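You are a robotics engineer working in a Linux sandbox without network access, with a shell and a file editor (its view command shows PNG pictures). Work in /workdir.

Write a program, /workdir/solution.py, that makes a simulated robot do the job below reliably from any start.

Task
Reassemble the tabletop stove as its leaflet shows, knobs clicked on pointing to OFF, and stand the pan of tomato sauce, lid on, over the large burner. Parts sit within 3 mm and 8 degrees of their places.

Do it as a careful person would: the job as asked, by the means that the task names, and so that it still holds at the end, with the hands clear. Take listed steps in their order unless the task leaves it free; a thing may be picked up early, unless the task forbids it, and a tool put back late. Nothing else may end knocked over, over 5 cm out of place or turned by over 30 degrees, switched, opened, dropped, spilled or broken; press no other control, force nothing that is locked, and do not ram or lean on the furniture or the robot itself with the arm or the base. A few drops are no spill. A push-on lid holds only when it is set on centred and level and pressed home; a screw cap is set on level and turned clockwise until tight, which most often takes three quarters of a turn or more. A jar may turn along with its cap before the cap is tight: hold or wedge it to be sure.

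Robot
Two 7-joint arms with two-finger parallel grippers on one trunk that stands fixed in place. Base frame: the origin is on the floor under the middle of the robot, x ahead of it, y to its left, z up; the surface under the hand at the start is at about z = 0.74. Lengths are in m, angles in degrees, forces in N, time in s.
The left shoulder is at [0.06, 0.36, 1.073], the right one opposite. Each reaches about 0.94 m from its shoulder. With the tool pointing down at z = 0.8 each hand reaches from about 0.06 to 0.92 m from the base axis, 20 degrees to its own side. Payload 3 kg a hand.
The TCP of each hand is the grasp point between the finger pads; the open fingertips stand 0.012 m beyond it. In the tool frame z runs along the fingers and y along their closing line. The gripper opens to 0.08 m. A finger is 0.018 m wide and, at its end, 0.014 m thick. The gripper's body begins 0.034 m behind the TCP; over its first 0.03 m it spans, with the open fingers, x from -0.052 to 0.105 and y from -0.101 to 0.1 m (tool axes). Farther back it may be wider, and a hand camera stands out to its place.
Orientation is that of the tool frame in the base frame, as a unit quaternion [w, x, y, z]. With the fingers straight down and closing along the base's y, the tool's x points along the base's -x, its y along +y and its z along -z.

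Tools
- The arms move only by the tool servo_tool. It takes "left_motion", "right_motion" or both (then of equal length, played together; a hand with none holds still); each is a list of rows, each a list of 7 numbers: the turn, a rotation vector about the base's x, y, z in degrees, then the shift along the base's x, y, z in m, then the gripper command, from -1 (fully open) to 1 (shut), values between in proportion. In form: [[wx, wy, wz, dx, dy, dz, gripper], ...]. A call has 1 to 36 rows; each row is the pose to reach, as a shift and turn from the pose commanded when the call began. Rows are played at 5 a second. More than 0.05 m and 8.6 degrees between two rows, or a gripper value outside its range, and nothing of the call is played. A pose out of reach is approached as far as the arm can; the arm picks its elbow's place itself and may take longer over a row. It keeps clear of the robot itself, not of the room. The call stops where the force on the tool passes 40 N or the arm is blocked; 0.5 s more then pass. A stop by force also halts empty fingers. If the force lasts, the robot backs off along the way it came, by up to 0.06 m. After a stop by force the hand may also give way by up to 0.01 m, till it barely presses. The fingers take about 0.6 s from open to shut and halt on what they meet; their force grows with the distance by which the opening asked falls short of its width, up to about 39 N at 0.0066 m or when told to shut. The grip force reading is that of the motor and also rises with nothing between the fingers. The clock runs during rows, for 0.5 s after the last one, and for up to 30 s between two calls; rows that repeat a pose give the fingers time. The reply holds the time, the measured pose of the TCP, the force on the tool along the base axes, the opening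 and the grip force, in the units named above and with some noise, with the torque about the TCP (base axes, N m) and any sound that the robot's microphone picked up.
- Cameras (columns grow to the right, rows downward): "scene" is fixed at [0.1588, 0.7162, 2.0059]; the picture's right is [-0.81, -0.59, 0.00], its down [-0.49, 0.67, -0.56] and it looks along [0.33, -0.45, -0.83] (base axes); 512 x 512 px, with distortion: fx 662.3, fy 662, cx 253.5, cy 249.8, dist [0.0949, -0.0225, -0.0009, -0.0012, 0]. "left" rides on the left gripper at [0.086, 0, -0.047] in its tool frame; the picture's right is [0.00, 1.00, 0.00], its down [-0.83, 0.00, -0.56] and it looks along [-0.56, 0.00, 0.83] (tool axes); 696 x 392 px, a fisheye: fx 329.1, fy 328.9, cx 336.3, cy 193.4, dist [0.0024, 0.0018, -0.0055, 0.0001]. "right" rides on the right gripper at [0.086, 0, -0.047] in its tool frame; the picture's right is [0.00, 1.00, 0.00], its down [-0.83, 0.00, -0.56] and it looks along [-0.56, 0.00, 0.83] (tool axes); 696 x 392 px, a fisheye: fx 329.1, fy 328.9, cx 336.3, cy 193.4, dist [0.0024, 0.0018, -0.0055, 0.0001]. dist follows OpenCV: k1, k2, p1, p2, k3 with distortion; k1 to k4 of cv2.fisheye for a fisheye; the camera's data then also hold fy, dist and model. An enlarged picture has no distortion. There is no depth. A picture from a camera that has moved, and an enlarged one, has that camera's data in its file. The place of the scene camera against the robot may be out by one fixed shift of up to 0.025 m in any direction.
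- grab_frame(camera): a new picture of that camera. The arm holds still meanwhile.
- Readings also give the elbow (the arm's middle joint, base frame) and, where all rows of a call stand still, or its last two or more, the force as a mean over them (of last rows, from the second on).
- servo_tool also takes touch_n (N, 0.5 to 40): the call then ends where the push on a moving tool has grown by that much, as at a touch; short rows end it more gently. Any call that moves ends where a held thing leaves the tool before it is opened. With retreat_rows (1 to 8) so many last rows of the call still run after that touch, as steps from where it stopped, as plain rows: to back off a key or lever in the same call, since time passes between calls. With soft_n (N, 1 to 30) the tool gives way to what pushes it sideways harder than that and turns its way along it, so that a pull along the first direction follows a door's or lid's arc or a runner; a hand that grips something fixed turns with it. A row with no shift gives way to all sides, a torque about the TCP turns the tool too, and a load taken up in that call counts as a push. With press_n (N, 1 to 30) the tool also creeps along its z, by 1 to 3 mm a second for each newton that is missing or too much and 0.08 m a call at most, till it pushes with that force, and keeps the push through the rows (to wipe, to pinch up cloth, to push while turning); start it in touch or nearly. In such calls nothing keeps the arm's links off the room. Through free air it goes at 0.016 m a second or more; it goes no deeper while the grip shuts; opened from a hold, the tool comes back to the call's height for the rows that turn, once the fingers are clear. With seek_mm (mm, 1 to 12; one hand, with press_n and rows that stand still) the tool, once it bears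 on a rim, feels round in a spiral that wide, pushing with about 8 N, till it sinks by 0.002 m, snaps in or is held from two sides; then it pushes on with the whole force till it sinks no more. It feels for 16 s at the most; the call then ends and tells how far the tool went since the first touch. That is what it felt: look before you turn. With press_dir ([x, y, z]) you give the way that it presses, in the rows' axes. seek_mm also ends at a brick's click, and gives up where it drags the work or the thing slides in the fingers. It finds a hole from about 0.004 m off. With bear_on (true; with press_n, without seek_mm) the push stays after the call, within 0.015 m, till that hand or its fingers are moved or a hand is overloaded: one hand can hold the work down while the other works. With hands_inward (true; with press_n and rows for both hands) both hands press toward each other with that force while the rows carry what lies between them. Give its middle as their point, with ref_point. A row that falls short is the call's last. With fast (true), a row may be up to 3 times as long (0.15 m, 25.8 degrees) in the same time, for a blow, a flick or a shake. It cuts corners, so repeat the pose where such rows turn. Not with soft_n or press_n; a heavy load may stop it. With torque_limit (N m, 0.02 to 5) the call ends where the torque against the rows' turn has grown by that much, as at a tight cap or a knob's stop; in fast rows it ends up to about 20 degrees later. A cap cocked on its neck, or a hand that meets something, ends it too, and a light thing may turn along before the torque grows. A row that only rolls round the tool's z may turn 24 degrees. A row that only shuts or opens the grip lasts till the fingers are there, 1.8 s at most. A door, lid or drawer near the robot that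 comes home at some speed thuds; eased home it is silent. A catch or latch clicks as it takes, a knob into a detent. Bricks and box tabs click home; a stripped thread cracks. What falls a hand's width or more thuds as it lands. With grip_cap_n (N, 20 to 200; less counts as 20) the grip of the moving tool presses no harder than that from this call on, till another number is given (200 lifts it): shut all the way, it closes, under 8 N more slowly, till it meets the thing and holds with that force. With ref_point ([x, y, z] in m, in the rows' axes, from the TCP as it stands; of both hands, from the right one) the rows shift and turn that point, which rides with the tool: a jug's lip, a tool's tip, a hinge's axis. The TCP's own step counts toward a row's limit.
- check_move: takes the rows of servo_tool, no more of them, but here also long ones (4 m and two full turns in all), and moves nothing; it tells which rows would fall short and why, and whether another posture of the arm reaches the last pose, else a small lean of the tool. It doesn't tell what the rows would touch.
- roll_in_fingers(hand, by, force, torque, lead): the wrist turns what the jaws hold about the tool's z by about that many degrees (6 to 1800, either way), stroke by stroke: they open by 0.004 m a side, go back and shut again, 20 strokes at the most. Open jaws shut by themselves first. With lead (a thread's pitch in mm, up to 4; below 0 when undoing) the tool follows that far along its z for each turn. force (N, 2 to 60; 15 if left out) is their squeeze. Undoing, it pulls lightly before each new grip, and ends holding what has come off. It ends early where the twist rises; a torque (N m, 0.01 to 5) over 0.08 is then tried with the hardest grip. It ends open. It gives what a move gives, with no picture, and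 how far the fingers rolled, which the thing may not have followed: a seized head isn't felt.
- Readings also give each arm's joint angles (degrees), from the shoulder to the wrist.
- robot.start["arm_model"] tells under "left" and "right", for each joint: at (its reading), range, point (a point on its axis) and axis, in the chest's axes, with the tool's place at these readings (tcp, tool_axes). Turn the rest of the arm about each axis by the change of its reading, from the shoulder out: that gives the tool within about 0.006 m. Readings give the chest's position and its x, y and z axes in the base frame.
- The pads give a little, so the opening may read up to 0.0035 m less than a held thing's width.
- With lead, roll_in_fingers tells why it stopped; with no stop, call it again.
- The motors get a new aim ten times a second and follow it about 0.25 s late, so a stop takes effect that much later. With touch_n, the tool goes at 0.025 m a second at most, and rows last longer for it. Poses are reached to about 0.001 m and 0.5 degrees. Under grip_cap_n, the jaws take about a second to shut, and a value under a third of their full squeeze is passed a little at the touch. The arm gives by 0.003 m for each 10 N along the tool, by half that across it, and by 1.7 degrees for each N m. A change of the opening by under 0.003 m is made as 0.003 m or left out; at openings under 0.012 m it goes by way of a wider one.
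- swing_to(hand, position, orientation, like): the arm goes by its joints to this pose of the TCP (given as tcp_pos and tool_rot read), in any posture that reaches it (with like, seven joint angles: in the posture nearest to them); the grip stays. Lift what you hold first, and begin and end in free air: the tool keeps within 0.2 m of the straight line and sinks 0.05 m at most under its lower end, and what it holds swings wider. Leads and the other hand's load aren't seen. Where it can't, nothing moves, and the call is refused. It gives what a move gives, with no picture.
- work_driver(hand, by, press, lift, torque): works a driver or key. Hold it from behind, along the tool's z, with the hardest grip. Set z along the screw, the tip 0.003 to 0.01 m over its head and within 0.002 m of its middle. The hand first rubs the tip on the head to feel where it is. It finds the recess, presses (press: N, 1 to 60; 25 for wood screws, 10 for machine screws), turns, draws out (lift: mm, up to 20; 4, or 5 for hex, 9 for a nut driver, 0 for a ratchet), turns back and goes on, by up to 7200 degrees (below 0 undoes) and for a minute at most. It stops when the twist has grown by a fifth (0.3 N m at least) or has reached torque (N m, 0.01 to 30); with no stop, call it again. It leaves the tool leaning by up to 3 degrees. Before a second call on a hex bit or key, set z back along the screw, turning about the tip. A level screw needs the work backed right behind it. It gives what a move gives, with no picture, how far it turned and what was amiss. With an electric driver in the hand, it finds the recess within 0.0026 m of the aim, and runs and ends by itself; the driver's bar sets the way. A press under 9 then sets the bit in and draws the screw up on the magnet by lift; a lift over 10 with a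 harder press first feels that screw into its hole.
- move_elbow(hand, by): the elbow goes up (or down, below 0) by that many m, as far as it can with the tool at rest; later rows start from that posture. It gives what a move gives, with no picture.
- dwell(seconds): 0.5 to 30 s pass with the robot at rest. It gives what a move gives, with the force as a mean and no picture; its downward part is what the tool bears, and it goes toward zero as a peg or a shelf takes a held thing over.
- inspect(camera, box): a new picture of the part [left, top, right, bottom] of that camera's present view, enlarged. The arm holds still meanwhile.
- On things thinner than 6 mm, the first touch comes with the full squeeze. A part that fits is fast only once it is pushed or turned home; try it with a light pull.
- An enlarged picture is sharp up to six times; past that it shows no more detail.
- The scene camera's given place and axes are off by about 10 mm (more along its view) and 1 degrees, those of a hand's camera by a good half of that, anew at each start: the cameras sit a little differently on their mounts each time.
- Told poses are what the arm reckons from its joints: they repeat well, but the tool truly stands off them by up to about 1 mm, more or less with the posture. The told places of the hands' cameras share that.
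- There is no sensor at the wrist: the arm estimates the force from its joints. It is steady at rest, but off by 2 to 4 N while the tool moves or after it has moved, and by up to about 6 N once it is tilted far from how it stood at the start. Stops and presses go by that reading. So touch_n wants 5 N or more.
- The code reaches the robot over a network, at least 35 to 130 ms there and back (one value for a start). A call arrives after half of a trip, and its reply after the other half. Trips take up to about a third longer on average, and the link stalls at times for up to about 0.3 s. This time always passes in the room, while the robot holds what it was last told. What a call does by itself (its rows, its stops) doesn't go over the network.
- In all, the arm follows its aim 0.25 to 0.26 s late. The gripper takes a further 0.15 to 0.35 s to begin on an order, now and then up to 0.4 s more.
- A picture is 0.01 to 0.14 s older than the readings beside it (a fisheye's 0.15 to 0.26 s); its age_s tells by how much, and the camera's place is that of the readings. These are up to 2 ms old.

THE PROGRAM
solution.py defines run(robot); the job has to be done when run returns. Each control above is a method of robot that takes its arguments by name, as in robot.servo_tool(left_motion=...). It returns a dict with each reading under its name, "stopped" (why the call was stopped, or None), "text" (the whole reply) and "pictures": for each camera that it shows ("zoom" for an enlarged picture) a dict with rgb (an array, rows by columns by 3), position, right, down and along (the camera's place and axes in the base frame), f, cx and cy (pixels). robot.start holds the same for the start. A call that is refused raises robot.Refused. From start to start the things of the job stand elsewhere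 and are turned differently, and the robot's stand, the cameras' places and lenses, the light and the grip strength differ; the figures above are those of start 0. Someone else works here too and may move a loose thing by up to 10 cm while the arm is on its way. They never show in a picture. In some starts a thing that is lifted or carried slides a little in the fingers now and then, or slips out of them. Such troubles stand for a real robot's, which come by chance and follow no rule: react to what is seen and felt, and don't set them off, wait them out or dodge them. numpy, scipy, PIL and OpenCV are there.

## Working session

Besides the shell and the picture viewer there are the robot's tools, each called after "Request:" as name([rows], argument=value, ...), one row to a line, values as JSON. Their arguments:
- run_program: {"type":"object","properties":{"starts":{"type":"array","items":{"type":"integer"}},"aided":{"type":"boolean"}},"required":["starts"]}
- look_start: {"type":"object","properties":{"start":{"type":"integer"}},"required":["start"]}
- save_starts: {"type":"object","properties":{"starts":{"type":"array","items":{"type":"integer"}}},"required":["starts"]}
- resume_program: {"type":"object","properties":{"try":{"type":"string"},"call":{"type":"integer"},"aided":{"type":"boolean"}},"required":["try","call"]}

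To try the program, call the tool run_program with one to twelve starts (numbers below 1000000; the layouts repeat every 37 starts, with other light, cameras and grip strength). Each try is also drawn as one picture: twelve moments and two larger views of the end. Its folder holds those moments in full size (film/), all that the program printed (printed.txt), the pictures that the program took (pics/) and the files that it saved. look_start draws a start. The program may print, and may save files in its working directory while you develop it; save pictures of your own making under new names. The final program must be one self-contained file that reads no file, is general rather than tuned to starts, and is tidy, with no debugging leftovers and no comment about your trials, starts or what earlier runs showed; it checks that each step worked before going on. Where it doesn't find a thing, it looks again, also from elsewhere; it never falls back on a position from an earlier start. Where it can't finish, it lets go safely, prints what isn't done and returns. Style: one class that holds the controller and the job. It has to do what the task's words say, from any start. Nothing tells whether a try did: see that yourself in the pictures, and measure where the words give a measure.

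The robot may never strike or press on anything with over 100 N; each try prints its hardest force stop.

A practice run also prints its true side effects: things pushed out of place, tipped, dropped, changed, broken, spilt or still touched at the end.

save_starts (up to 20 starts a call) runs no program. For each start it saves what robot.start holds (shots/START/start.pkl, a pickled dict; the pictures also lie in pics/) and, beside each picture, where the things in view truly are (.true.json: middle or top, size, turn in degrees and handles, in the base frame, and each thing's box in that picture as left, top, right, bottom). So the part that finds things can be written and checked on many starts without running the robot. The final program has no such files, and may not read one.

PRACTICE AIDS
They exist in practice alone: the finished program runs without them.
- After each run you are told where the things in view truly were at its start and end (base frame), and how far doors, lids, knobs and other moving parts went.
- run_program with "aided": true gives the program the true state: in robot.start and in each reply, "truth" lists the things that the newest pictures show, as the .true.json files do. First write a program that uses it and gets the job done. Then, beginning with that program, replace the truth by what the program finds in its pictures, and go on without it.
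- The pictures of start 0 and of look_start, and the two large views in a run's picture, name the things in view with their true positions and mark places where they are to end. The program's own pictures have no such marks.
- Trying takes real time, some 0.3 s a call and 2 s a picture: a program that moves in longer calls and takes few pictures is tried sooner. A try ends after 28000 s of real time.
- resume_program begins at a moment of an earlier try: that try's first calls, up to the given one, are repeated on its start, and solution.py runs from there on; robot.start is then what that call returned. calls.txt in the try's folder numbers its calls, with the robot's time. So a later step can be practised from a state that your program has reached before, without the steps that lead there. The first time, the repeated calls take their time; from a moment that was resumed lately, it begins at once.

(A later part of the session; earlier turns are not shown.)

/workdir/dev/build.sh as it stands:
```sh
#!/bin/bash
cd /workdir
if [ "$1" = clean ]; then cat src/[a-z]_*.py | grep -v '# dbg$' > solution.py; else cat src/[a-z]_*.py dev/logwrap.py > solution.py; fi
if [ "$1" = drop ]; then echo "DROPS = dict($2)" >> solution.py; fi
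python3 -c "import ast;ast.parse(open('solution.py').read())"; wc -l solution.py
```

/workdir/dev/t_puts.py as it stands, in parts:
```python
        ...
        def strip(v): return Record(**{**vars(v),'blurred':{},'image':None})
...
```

View /workdir/view/m288.png

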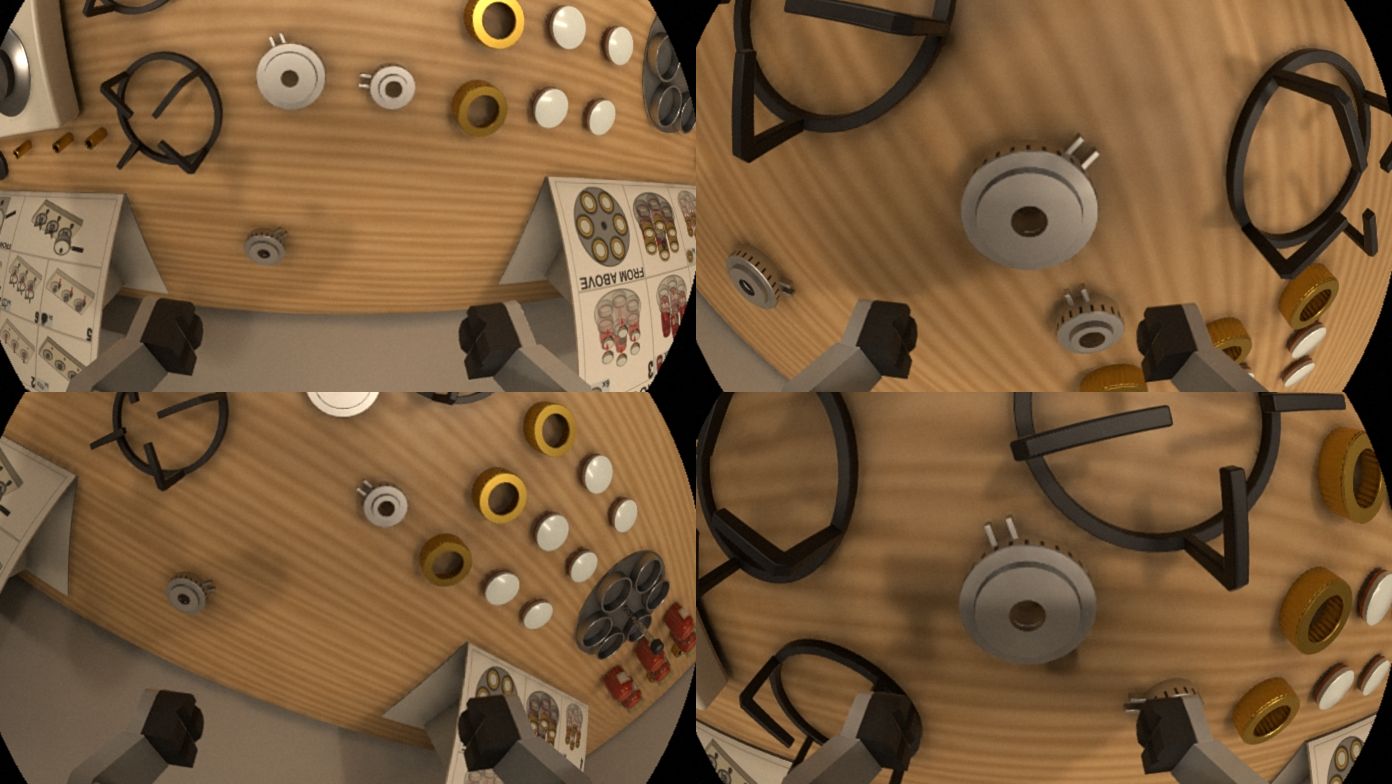

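```bash
cd /workdir; cat > dev/ends.py <<'EOF'
"""Check 'truly at the end' rows: stove x y turn | 3 crowns x y turn | 3 caps x y | 3 stands x y turn | pan x y turn | lid x y | 3 knobs x y turn (mm)."""
import sys,numpy as np
for line in sys.stdin:
    if not line.strip(): continue
    n,*g=[np.array(s.split(),float) for s in line.split('|')]
    st,cr,cap,sd,pan,lid,kn=g; cr,cap,sd,kn=cr.reshape(3,3),cap.reshape(3,2),sd.reshape(3,3),kn.reshape(3,3)
    d=lambda a:np.array([np.cos(np.radians(a)),np.sin(np.radians(a))])
    def places(x,a): return np.array([st[:2]+x*d(a+90)+y*d(a+180) for y in (145,0,-145)])
    def off(p,P): return np.linalg.norm(p[:,None,:2]-P,axis=2).min(1)
    a=min(st[2]+np.linspace(-.5,.5,11),key=lambda a:(off(kn,places(-74,a))**2).sum())  # the told turn is rounded
    B=places(28,a); bowl=pan[:2]-54.2*d(pan[2]); c=cr[:,:2]+4.35*np.array([d(t+90) for t in cr[:,2]])
    print(int(n[0]),'mm: crown %.1f cap %.1f stand %.1f knob %.1f pan %.1f lid %.1f'%(np.linalg.norm(c-B,axis=1).max(),np.linalg.norm(cap-B,axis=1).max(),off(sd,B).max(),off(kn,places(-74,a)).max(),np.linalg.norm(bowl-B[0]),np.linalg.norm(lid-bowl)),
      '| deg: crown %.0f stand %.0f knob %.0f pan %.0f'%(abs(cr[:,2]-a).max(),abs(sd[:,2]-a).max(),abs(kn[:,2]-a).max(),abs(pan[2]-a-200)))
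EOF
python3 dev/ends.py <<'EOF'
287|630 -98 -87|648 48 -87 653 -97 -87 661 -242 -88|653 48 658 -98 666 -241|665 -241 -87 658 -97 -88 652 49 -88|631 97 113|653 47|556 -101 -87 563 -246 -87 550 43 -88
288|646 -116 -90|671 28 -90 670 -116 -90 670 -261 -90|675 29 674 -116 675 -262|675 -262 -90 674 -117 -90 674 29 -90|655 79 110|673 28|572 -117 -90 572 28 -90 572 -262 -90
289|602 -93 -91|629 52 -87 626 -94 -93 622 -239 -91|633 52 631 -94 627 -239|628 -239 -91 633 51 -91 630 -95 -91|616 101 108|634 49|528 -92 -92 531 53 -92 525 -237 -91
290|636 -100 -94|668 43 -93 659 -101 -94 651 -247 -94|672 42 664 -102 655 -246|655 -245 -94 672 43 -94 663 -101 -94|658 95 106|674 43|571 50 -94 562 -95 -94 553 -240 -93
291|645 -125 -89|667 20 -89 669 -124 -89 671 -269 -89|672 21 673 -123 676 -269|675 -269 -89 671 21 -90 673 -124 -89|652 71 111|672 21|571 -126 -90 573 -271 -89 569 19 -89
292|622 -102 -84|631 45 -85 645 -100 -84 659 -244 -84|636 46 649 -100 664 -244|664 -243 -84 635 46 -85 649 -99 -85|613 94 115|637 45|534 35 -85 548 -109 -85 562 -253 -85
293|590 -116 -88|609 30 -88 613 -115 -88 619 -260 -88|614 30 618 -115 623 -259|624 -260 -88 613 31 -88 618 -114 -88|593 81 112|614 29|521 -263 -88 516 -118 -88 511 27 -89
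294|595 -97 -93|627 46 -93 619 -97 -94 609 -243 -93|632 47 624 -97 614 -244|615 -243 -93 622 -99 -94 631 47 -93|616 98 107|632 46|521 -93 -93 512 -237 -93 529 52 -94
295|605 -105 -94|638 39 -94 629 -106 -94 619 -250 -93|643 38 634 -106 623 -250|625 -251 -94 642 38 -94 633 -106 -94|628 90 107|643 36|540 45 -94 531 -100 -94 521 -245 -94
296|613 -115 -94|646 28 -94 637 -117 -94 628 -262 -94|651 28 642 -118 631 -262|631 -262 -94 651 27 -95 641 -118 -94|636 79 107|652 26|539 -110 -94 549 34 -94 529 -255 -94
297|587 -126 -90|609 19 -90 611 -126 -90 612 -272 -90|614 19 615 -126 616 -272|616 -126 -90 615 -271 -90 613 18 -90|595 69 110|614 18|512 18 -90 513 -127 -90 514 -272 -90
298|590 -111 -94|624 32 -92 614 -112 -94 604 -257 -94|630 31 618 -113 608 -257|608 -258 -94 629 32 -94 619 -113 -94|613 84 107|630 32|516 -106 -95 506 -251 -94 526 39 -94
EOF
```

```text
287 mm: crown 1.0 cap 1.6 stand 1.1 knob 0.7 pan 1.3 lid 0.8 | deg: crown 1 stand 1 knob 1 pan 0
288 mm: crown 2.2 cap 1.5 stand 1.2 knob 0.9 pan 1.0 lid 0.5 | deg: crown 0 stand 0 knob 0 pan 0
289 mm: crown 1.0 cap 1.1 stand 1.5 knob 0.5 pan 2.0 lid 1.3 | deg: crown 4 stand 0 knob 1 pan 1
290 mm: crown 1.0 cap 1.4 stand 1.5 knob 0.7 pan 0.1 lid 1.1 | deg: crown 1 stand 0 knob 1 pan 0
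291 mm: crown 0.8 cap 1.6 stand 0.6 knob 0.1 pan 0.5 lid 0.8 | deg: crown 0 stand 1 knob 1 pan 0
292 mm: crown 0.7 cap 1.1 stand 1.4 knob 0.5 pan 0.2 lid 1.1 | deg: crown 0 stand 0 knob 0 pan 0
293 mm: crown 0.7 cap 1.0 stand 1.2 knob 0.6 pan 0.9 lid 1.9 | deg: crown 0 stand 0 knob 1 pan 0
294 mm: crown 1.4 cap 2.0 stand 1.1 knob 0.7 pan 0.3 lid 0.2 | deg: crown 1 stand 1 knob 1 pan 0
295 mm: crown 1.3 cap 1.6 stand 1.8 knob 0.9 pan 1.3 lid 2.3 | deg: crown 1 stand 0 knob 0 pan 1
296 mm: crown 1.5 cap 1.5 stand 1.1 knob 0.7 pan 1.2 lid 1.2 | deg: crown 0 stand 1 knob 0 pan 1
297 mm: crown 1.3 cap 1.3 stand 1.4 knob 0.4 pan 1.2 lid 0.5 | deg: crown 0 stand 0 knob 0 pan 0
298 mm: crown 0.7 cap 2.3 stand 1.2 knob 0.5 pan 1.1 lid 1.2 | deg: crown 2 stand 0 knob 1 pan 1
```

```bash
cd /workdir; grep -v '# dbg$' src/b_vision.py; grep -v '# dbg$' src/d_find.py
```

```text
# ---------------------------------------------------------------- seeing

MOUNT = frame(-0.086, 0, 0.047, 0, 55.8) @ np.array([[0, 0, 1, 0], [1, 0, 0, 0], [0, 1, 0, 0], [0, 0, 0, 1.0]])
RESTING = (5 * MM, 5 * MM, 1 * MM, 0.1, 0.1, 20)  # how far a pose may be off: x, y, z and the turns about them
SEATED = (3 * MM, 3 * MM, 1 * MM, 2, 2, 5)
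ANYHOW = (5 * MM, 5 * MM, 5 * MM, 10, 10, 10)
IN_HAND = (1 * MM, 0.7 * MM, 1.5 * MM, 1.5, 4, 4)


def view_of(picture, hand_pose, mount, gap):
    """A hand camera's picture, as logarithms of brightness and colour, with what it takes to measure in it."""
    rgb = picture["rgb"].astype(np.float32)
    red, green, blue = np.moveaxis(np.log(rgb + 0.12 * rgb.mean() + 2), -1, 0)
    fisheye = picture.get("model") == "fisheye"
    return Record(image=np.dstack([(red + green + blue) / 3, 1.2 * (red - blue), 1.2 * (red - green)]),
                  focal=np.array([picture["f"], picture.get("fy", picture["f"])]),
                  centre=np.array([picture["cx"], picture["cy"]]) - ((0.55, 0.8) if fisheye else 0.5),
                  lens=np.array(picture["dist"][:4]) if fisheye else None,
                  hand=hand_pose, camera=hand_pose @ mount, fingers=hand_shape(gap)[:6], blurred={})


def project(view, points):
    local = (points - view.camera[:3, 3]) @ view.camera[:3, :3]
    if view.lens is None:
        return local[..., :2] / np.maximum(local[..., 2:], 1e-3) * view.focal + view.centre
    off_axis = norm(local[..., :2], axis=-1, keepdims=True) + 1e-9
    angle = np.minimum(np.arctan2(off_axis, local[..., 2:]), 1.5)
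    angle = angle * np.polyval([*view.lens[::-1], 1], angle ** 2)
    return local[..., :2] / off_axis * angle * view.focal + view.centre


def in_picture(view, pixels):
    height, width = view.image.shape[:2]
    inside = ((pixels > 3) & (pixels < (width - 4, height - 4))).all(-1)
    return inside if view.lens is None else inside & (norm(pixels - view.centre, axis=-1) < 0.47 * width)


def pixel_size(view, point):
    return norm(point - view.camera[:3, 3]) / view.focal[0]


def sample(view, points, blur=0.0):
    """The picture's values at a two-way array of points, blurred over that many pixels."""
    level = int(round(2 * np.log2(max(blur, 0.7))))
    if level not in view.blurred:
        view.blurred[level] = cv2.GaussianBlur(view.image, (0, 0), 2 ** (level / 2))
    pixels = project(view, points).astype(np.float32)
    return cv2.remap(view.blurred[level], pixels[..., 0], pixels[..., 1], cv2.INTER_LINEAR,
                     borderMode=cv2.BORDER_REPLICATE)


def outline(view, solids, pose, others=()):
    """The points of a shape's edges that the view should show, and the direction across the edge at each."""
    camera = view.camera[:3, 3]
    eye = apply(inv(pose), camera)
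    points, tangents, marked = edges(solids, eye)
    across = unit(np.cross(tangents, points - eye))
    beside = first_hit(solids, eye, np.vstack([points, points + 0.4 * MM * across, points - 0.4 * MM * across]))
    straight, left, right = beside.reshape(3, -1)
    keep = (straight > norm(points - eye, axis=1) - 0.4 * MM) & (marked | np.isinf(left) | np.isinf(right))
    points, across = apply(pose, points[keep]), across[keep] @ pose[:3, :3].T
    keep = in_picture(view, project(view, points))
    for other, other_pose in [(view.fingers, view.hand), *others]:
        if keep.any():
            both = np.vstack([points[keep] + 0.8 * MM * across[keep], points[keep] - 0.8 * MM * across[keep]])
            hit = first_hit(other, apply(inv(other_pose), camera), apply(inv(other_pose), both))
            keep[keep] = (hit > norm(both - camera, axis=1) - 2 * MM).reshape(2, -1).all(0)
    return points[keep], across[keep]


def contrast(view, points, across, step):
    """From 0 to 1, how clear an edge the picture has at these points."""
    step = max(step, pixel_size(view, points.reshape(-1, 3).mean(0)))
    blur = 0.5 * step / pixel_size(view, points.reshape(-1, 3).mean(0))
    change = norm(sample(view, points + step * across, blur) - sample(view, points - step * across, blur), axis=-1)
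    return change ** 2 / (change ** 2 + 0.25 ** 2)


def best_shift(views, solids, pose, reach, others=(), axes=np.eye(3)[:2]):
    """The pose, slid along two axes by up to reach to where its outline meets most edges."""
    steps = np.linspace(-reach, reach, 25)
    shifts = np.stack(np.meshgrid(steps, steps), -1).reshape(-1, 1, 2) @ axes
    score = -norm(shifts[:, 0], axis=1) / reach * 0.01
    for view in views:
        points, across = outline(view, solids, pose, others)
        every = len(points) // 200 + 1
        if len(points):
            score += contrast(view, points[::every] + shifts, across[::every], reach / 12).mean(1)
    return frame(*shifts[score.argmax(), 0]) @ pose


def best_turn(views, solids, pose, turns, others=()):
    """The pose, turned by that of the angles at which its outline meets most edges."""
    def score(turn):
        total = 0
        for view in views:
            points, across = outline(view, solids, pose @ frame(yaw=turn), others)
            if len(points):
                total += (contrast(view, points[None], across, 0.8 * MM) - 0.3).sum()
        return total
    return pose @ frame(yaw=max(turns, key=score))


def edge_offsets(view, points, across, reach):
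    """How far across from each point the picture's edge lies, and from 0 to 1 how clear it is."""
    pixel = pixel_size(view, points.mean(0))
    step = max(reach / 12, 0.7 * pixel)
    count = max(int(round(reach / step)), 4)
    offsets = np.arange(-count - 1, count + 2) * step
    profile = sample(view, points[:, None] + offsets[:, None] * across[:, None], 0.8 * step / pixel)
    slope = norm(profile[:, 2:] - profile[:, :-2], axis=-1)
    offsets, rows = offsets[1:-1], np.arange(len(points))
    peaks = np.pad((slope[:, 1:-1] >= slope[:, :-2]) & (slope[:, 1:-1] > slope[:, 2:]), ((0, 0), (1, 1)))
    best = (peaks * np.sqrt(slope) * np.exp(-0.8 * (offsets / offsets[-1]) ** 2))[:, 1:-1].argmax(1) + 1
    before, peak, after = (slope[rows, best + i] for i in (-1, 0, 1))
    fine = np.clip(0.5 * (after - before) / np.maximum(2 * peak - before - after, 1e-6), -0.5, 0.5)
    return offsets[best] + fine * step, peaks[rows, best] * peak ** 2 / (peak ** 2 + 0.06 ** 2)


def fit(views, solids, pose, spread=RESTING, others=(), reaches=(2.5, 1.5, 1.0, 0.7, 0.5), pivot=None):
    """Settle a shape's outline onto the edges in the views.

    The spread tells how far the pose may be off, along and about the axes of the pivot (level ones
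    at the shape if there is none). Gives the pose, the share of the outline that was found, the number
    of points looked for, and the information that the pictures hold about the pose.
    """
    pivot = frame(*pose[:3, 3]) if pivot is None else pivot
    prior = np.diag(np.r_[spread[:3], np.radians(spread[3:])] ** -2)
    shape_in_pivot, twist = inv(pivot) @ pose, np.zeros(6)
    for reach in np.multiply(reaches, MM):
        rows, offsets, clear, noise = [np.zeros((0, 6))], [[]], [[]], [[]]
        moved = pivot @ twisted(twist)
        for view in views:
            points, across = outline(view, solids, moved @ shape_in_pivot, others)
            if len(points):
                offset, strength = edge_offsets(view, points, across, reach)
                way = across @ moved[:3, :3]
                rows.append(np.c_[way, np.cross(apply(inv(moved), points), way)])
                offsets.append(offset)
                clear.append(strength)
                noise.append(np.full(len(points), max(0.2 * reach, 0.6 * pixel_size(view, points.mean(0)))))
        rows, offsets, clear, noise = (np.concatenate(part) for part in (rows, offsets, clear, noise))
        change = np.zeros(6)
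        for scale in (3, 2, 1, 1, 1):
            miss = (offsets - rows @ change) / noise
            weighted = rows.T * clear / (1 + (miss / scale) ** 2) / noise ** 2 / 8
            information = weighted @ rows
            change = np.linalg.solve(information + prior, weighted @ offsets - prior @ twist)
        twist += change
    found = (clear * np.exp(-(miss / 3) ** 2)).sum() / max(len(clear), 1)
    return Record(pose=pivot @ twisted(twist) @ shape_in_pivot, found=found, points=len(clear), information=information)


def recheck_turn(views, kind, found, reach, spread, others=(), pivot=None):
    """Only its fork shows how a crown is turned: fit it again at its best turn in reach, and keep the better fit."""
    if "crown" not in kind:
        return found
    turned = best_turn(views, SHAPES[kind], found.pose, range(-reach, reach + 1), others)
    again = fit(views, SHAPES[kind], turned, spread, others, pivot=pivot)
    return again if again.found > found.found + 0.025 else found


def fit_held(view, kind, hold):
    """Fit a part between the fingers, where it may have slid down, swivelled or turned since it was last seen."""
    solids = SHAPES[kind]
    best = fit([view], solids, view.hand @ hold, IN_HAND, pivot=view.hand)
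    to_beat, axes = best.found + 0.08, np.array([UP, 0.25 * view.hand[:3, 0]])
    for swivel in range(-18, 19, 6):
        guess = best_shift([view], solids, raised(view.hand, -3 * MM) @ frame(pitch=swivel) @ hold, 6 * MM, axes=axes)
        other = fit([view], solids, guess, IN_HAND, pivot=view.hand)
        if other.found > to_beat and other.points > 0.8 * best.points:
            best, to_beat = other, other.found
    return recheck_turn([view], kind, best, 15, IN_HAND, pivot=view.hand)


def fit_stove(view, guess):
    """Fit the stove in the view of a camera whose place on its mount is not known well yet."""
    guesses = [best_shift([view], FITTINGS, frame(z=height * MM) @ guess, 0.03) for height in range(-18, 19, 6)]
    fits = [fit([view], FITTINGS, pose, (0.01, 0.01, 0.01, 1, 1, 3), reaches=(5, 4, 3, 2.5, 1.5, 1, 0.7, 0.5))
            for pose in guesses]
    return max(fits, key=lambda one: one.found)


def calibrate(views, fits):
    """The correction to a camera's mount that makes all views agree on where the stove is, and that pose."""
    play = np.diag(np.r_[[0.25 * MM] * 3, [np.radians(0.06)] * 3] ** 2)
    weights = [np.linalg.cholesky(inv(inv(one.information + np.eye(6)) + play)).T for one in fits]

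    def misfit(x):
        correction, stove = twisted(x[:6]), fits[0].pose @ twisted(x[6:])
        seen = [view.camera @ correction @ inv(view.camera) @ one.pose for view, one in zip(views, fits)]
        errors = [weight @ twist_of(inv(stove) @ pose) for weight, pose in zip(weights, seen)]
        level = np.r_[(stove[2, 3] - TABLE - STOVE_HEIGHT) / (0.3 * MM), stove[2, :2] / 0.002]
        return np.concatenate([*errors, level, x[:6] / 0.02])

    result = least_squares(misfit, np.zeros(12), loss="soft_l1", f_scale=2.0, x_scale=1e-3)
    return twisted(result.x[:6]), fits[0].pose @ twisted(result.x[6:]), np.sqrt(np.mean(result.fun ** 2))


# ---------------------------------------------------------------- finding things

COLOURS = ("grey", "dark", "pale", "brass", "red")

# What gives each kind away from above: a ring of a colour, with its height and radii in mm, and the least score.
LOOKS = {"tube": ("brass", 14, 0, 6, 0.25), "knob": ("dark", 11, 0, 16, 0.25), "stand": ("dark", 4, 53, 61, 0.18),
         "pan": ("red", 21, 0, 62, 0.12), "lid": ("grey", 7, 62, 72, 0.35),
         **{f"{size} crown": ("pale", 14, 8, r, 0.17) for size, (r, _) in SIZES.items()},
         **{f"{size} cap": ("dark", 8, 0, r, 0.35) for size, (r, _) in SIZES.items()}}
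SYMMETRY = {"knob": 360, "stand": 90, "pan": 360, **{f"{size} crown": 360 for size in SIZES}}  # the others are round


def least_found(kind):
    """The share of its outline that a part shows at the least, where it truly is."""
    return 0.52 if "crown" in kind else 0.67 if kind in ("tube", "knob") else 0.62


def colours(values, wood):
    """From 0 to 1, how much of each colour a picture's values have, against those of the bare table."""
    bright, warm, red = np.moveaxis(values - wood, -1, 0)
    grey, dim, red = ramp(-warm, 0.15, 0.4), ramp(-bright, 0.35, 0.65), ramp(red, 0.35, 0.6)
    return dict(zip(COLOURS, (grey, grey * dim, grey * (1 - dim), ramp(warm, 0.12, 0.4) * (1 - red), red)))


def top_view(view, height, corner, shape, cell, shapes=()):
    """The picture laid out on a level plane, x down its rows, and how well it shows each place there."""
    points = np.dstack([*(np.reshape(corner, (2, 1, 1)) + cell * np.indices(shape)), np.full(shape, height)])
    hidden = np.zeros(view.image.shape[:2], np.uint8)
    for solids, pose, rim in [*((*shape, 7) for shape in shapes), (view.fingers, view.hand, 41)]:
        own = np.zeros_like(hidden)
        for solid in solids:
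            cv2.fillConvexPoly(own, cv2.convexHull(project(view, apply(pose, edges([solid])[0])).astype(np.int32)), 1)
        hidden |= cv2.dilate(own, np.ones((rim, rim)))
    pixels = project(view, points).astype(np.float32)
    shown = in_picture(view, pixels) & (cv2.remap(hidden, pixels[..., 0], pixels[..., 1], cv2.INTER_NEAREST) == 0)
    steepness = unit(view.camera[:3, 3] - points)[..., 2]
    values = sample(view, points, 0.5 * cell / pixel_size(view, np.r_[view.camera[:2, 3], height]))
    return values, (shown * (steepness > 0.35) * steepness ** 4).astype(np.float32)


def spot_stove(view):
    """The likeliest pose of the stove in a view: a pale top with three dark burners on the wood."""
    cell, corner, height = 5 * MM, np.array([0.2, -0.65]), TABLE + STOVE_HEIGHT
    image, shown = top_view(view, height, corner, (160, 230), cell)
    image[shown == 0] = np.median(image[shown > 0], 0)
    grid = np.dstack([*(np.indices((111, 111)) - 55) * cell, np.zeros((111, 111))])
    best = Record(score=-1)
    for yaw in np.arange(-45, 46, 3):
        x, y, _ = np.moveaxis(apply(frame(yaw=-yaw), grid), -1, 0) / MM
        beyond = np.maximum(abs(x) - 105, abs(y) - 220)
        burner = np.min([np.hypot(x - BURNER_X, y - at) for _, at in SIZES.values()], 0)
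        patterns = [(1, beyond > 0, beyond < 35), (0, np.digitize(burner, (23, 52)), beyond < -5)]
        score = sum(cv2.matchTemplate(np.ascontiguousarray(image[..., channel]), pattern.astype(np.float32),
                                      cv2.TM_CCOEFF_NORMED, mask=mask.astype(np.float32)).clip(-1, 1)
                    for channel, pattern, mask in patterns)
        peak = np.unravel_index(np.nan_to_num(score, nan=-1).argmax(), score.shape)
        if score[peak] > best.score:
            best = Record(score=score[peak], pose=frame(*corner + cell * np.add(peak, 55), height, yaw))
    return best.pose


def table_colours(view, height, shapes):
    """Maps of the colours that a view shows at a height over the table, and of how well it shows them."""
    values, shown = top_view(view, TABLE + height, MAP_CORNER, MAP_SHAPE, CELL, shapes)
    seen = values[shown > 0]
    counts, bins = np.histogram(seen[:, 1], np.arange(0.5, 1.5, 0.05))
    wood = np.median(seen[abs(seen[:, 1] - bins[counts.argmax()]) < 0.15], 0)
    return colours(values, wood), shown


def hints(views, kind, shapes, count, level=0.0):
    """The places on the table, or at a level over it, that look most like a kind of part, with scores from 0 to 1."""
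    colour, height, inner, outer, _ = LOOKS[kind]
    maps = [table_colours(view, level + height * MM, shapes) for view in views]
    shown = sum(weights for _, weights in maps)
    likeness = sum(found[colour] * weights for found, weights in maps) / (shown + 1e-6)
    around = max(outer + 10, 36)
    cells = np.arange(-around, around + 1, CELL / MM)
    radius = np.hypot(cells[:, None], cells)
    score, found = np.zeros(MAP_SHAPE, np.float32), []
    for weight, low, high in ((1, inner, outer), (-2, outer + 2, around), (-0.7, inner - 10, inner - 2)):
        kernel = ((low <= radius) & (radius <= high)).astype(np.float32)
        kernel /= max(kernel.sum(), 1)
        score += weight * cv2.filter2D(likeness, -1, kernel) / np.maximum(cv2.filter2D(np.sign(shown), -1, kernel), 0.6)
    for _ in range(count):
        peak = np.unravel_index(score.argmax(), score.shape)
        if score[peak] > 0.2:
            found.append((score[peak], MAP_CORNER + CELL * np.array(peak)))
        cv2.circle(score, peak[::-1], int((outer + 6) * MM / CELL), 0, -1)
    return found


def clutter(views, shapes):
    """A map of the heights of whatever else is on the table.

    Small things are taken to be low; large ones, like a leaflet, to lean back from their near edge.
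    """
    maps = [table_colours(view, 4 * MM, shapes) for view in views]
    foreign = [np.where(shown > 0, found["grey"] + found["brass"] + found["red"], np.nan) for found, shown in maps]
    y = MAP_CORNER[1] + CELL * np.arange(MAP_SHAPE[1])
    taken = np.uint8((np.fmin.reduce(foreign) > 0.5) & (y > COUNTER_Y + 0.03))
    taken = cv2.morphologyEx(taken, cv2.MORPH_OPEN, np.ones((3, 3)))
    large = cv2.morphologyEx(taken, cv2.MORPH_CLOSE, np.ones((7, 7)))
    large = cv2.morphologyEx(large, cv2.MORPH_OPEN, np.ones((25, 50)))
    depth = np.cumsum(np.maximum.accumulate(large), axis=0) * CELL
    return np.maximum(taken * CLUTTER_HEIGHT, np.minimum(depth * LEAFLET_SLOPE, LEAFLET_HEIGHT))


def settle(views, kind, pose, others, reach=8 * MM):
    """Fit a part that stands within reach of a pose, however it is turned."""
    solids = SHAPES[kind]
    round_part = [solid for solid in solids if solid.radius]
    pose = best_shift(views, round_part, pose, reach, others)
    if kind in SYMMETRY:
        pose = fit(views, round_part, pose, others=others, reaches=(2.5, 1.5)).pose
        pose = best_turn(views, solids, pose, np.arange(0, SYMMETRY[kind], 2 if kind == "pan" else 5), others)
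    return fit(views, solids, pose, others=others)


def best_views(views, point, shapes, count=3):
    """The nearest of the views that show a point."""
    def shows(view):
        eye = view.camera[:3, 3]
        return in_picture(view, project(view, point)) and all(
            first_hit(solids, apply(inv(pose), eye), apply(inv(pose), point[None]))[0] > norm(point - eye)
            for solids, pose in [(view.fingers, view.hand), *shapes])
    return sorted(filter(shows, views), key=lambda view: norm(point - view.camera[:3, 3]))[:count]


def strange_edges(view, point, shapes):
    """A map of the edges in a view that the known shapes do not explain, each as a vector of twice its angle."""
    scale = MM / pixel_size(view, point)
    down, right = np.gradient(2 * scale * cv2.GaussianBlur(view.image, (0, 0), 0.6 * scale), axis=(0, 1))
    field = np.dstack([(right ** 2 - down ** 2).sum(-1), (2 * right * down).sum(-1)])
    field = (field / (norm(field, axis=-1, keepdims=True) + 0.2 ** 2)).astype(np.float32)
    for solids, pose in shapes:
        for pixel in project(view, outline(view, solids, pose)[0]).astype(int):
            cv2.circle(field, pixel.tolist(), int(1.8 * scale + 1), 0, -1)
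    return field


def edge_match(views, fields, solids, poses):
    """For each pose, how well the edges of a shape line up with those in the fields, all of them alike."""
    points, tangents, _ = edges(solids)
    body, chosen = solids[0], np.linspace(0, len(points) - 1, 64).astype(int)
    points, tangents = apply(poses, points[chosen]), tangents[chosen] @ np.swapaxes(poses[:, :3, :3], 1, 2)
    levels = np.linspace(*body.z, int(8 * np.ptp(body.z) / body.radius))
    axis, middles = poses[:, None, :3, 2], apply(poses, np.outer(levels, UP))
    tangents = np.hstack([tangents, axis.repeat(len(levels), 1)])
    sides, score = body.radius * (-1) ** np.arange(len(levels))[:, None], np.zeros(len(poses))
    for view, field in zip(views, fields):
        flanks = middles + sides * unit(np.cross(axis, middles - view.camera[:3, 3]))
        starts = np.hstack([points, flanks]).astype(np.float32)
        pixels = project(view, starts).astype(np.float32)
        x, y = np.moveaxis(unit(project(view, starts + MM * tangents) - pixels), -1, 0)
        seen = cv2.remap(field, pixels[..., 0], pixels[..., 1], cv2.INTER_NEAREST)
        score += np.sqrt((seen[..., 0] * (y * y - x * x) - seen[..., 1] * 2 * x * y).mean(1).clip(0))
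    return score


def fit_anyhow(views, kind, poses, shapes):
    """Fit a part that lies near one of these poses; it counts as found as far as the worst view of it agrees."""
    solids = SHAPES[kind]
    body = [solid for solid in solids if solid.radius or kind == "knob"]

    def others(pose):
        return [shape for shape in shapes if shape[0] is STOVE or norm((shape[1] - pose)[:3, 3]) < 0.15]

    def agreement(solids, pose):
        singles = [fit([view], solids, pose, IN_HAND, others(pose), reaches=(0.7,)) for view in views]
        shares = [single.found for single in singles if single.points > 30]
        return (np.mean(shares) + min(shares)) / 2 if len(shares) > 1 else 0

    poses = [fit(views, body, pose, ANYHOW, others(pose)).pose for pose in poses]
    pose = max(poses, key=lambda pose: agreement(body, pose))
    if len(solids) == 1 and tilt_of(pose) > 90:
        pose = upended(*solids, pose)
    pose = best_turn(views, solids, pose, np.arange(0, SYMMETRY.get(kind, 1), 5), others(pose))
    pose = fit(views, solids, pose, ANYHOW, others(pose)).pose
    if kind not in SYMMETRY:
        pose = frame(*pose[:3, 3], np.degrees(np.arctan2(pose[1, 2], pose[0, 2])), tilt_of(pose))
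    return Record(pose=pose, found=agreement(solids, pose))


def locate(views, kind, point, shapes, seats, reach=0.13):
    """Fit a part that has come to rest, however it lies: round a point, on a seat, or where its colour shows."""
    solids, random = SHAPES[kind], np.random.default_rng(0)
    heights, points = np.maximum(footprints(shapes), TABLE), skin(solids, 0.015)
    steps, size = np.array([4, 3, 2.5, 2, 1.5, 1.2, 1, 0.8]) * MM, np.ptp(points, axis=0).max() / 2
    sharp = [strange_edges(view, point, shapes) for view in views]
    fields = [[cv2.GaussianBlur(field, (0, 0), 0.6 * step / pixel_size(view, point))
               for view, field in zip(views, sharp)] for step in steps]

    def dropped(middle, reach, count, tilts):
        x, y = middle[:2, None] + random.uniform(-reach, reach, (2, count))
        bearing, turn = random.uniform(0, 360, (2, count))
        poses = frame(x, y, 0, bearing, random.uniform(*tilts, count)) @ frame(yaw=turn)
        placed = apply(poses, points)
        poses[:, 2, 3] = (heights_under(heights, placed) - placed[..., 2]).max(1)
        return poses[np.argsort(-edge_match(views, fields[0], solids, poses))[:40]]

    def shaken(poses):
        for step, blurred in zip(steps, fields):
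            shakes = random.normal(0, step, (6, len(poses), 30)) * np.r_[0, np.ones(29)]
            tries = poses[:, None] @ frame(*shakes[:3], *np.degrees(shakes[3:] / size))
            score = edge_match(views, blurred, solids, tries.reshape(-1, 4, 4)).reshape(-1, 30)
            kept = np.argsort(-score.max(1))[:int(0.72 * len(poses)) + 1]
            poses = tries[kept, score.argmax(1)[kept]]
        return poses[:8]

    ranges = ((0, 0), (0, 10), (5, 20), (15, 30), (25, 50), (40, 90), (90, 90), (90, 180))
    groups = [shaken(np.vstack([dropped(point, reach, 10000, tilts) for tilts in ranges]))]
    groups += [[seat, *shaken(dropped(seat[:3, 3], 0.02, 2000, (0, 25)))] for seat in seats]
    if size < 0.02:
        spots = [spot for level in (0, STOVE_HEIGHT) for _, spot in hints(views, kind, shapes, 3, level)
                 if norm(spot - point[:2]) < 0.22]
        groups += [shaken(dropped(spot, 0.025, 4000, tilts)) for spot in spots for tilts in ((0, 0), (90, 90))]
    return max((fit_anyhow(views, kind, poses, shapes) for poses in groups), key=lambda found: found.found)
```

```bash
cd /workdir; dev/build.sh
```

```text
1954 solution.py
```

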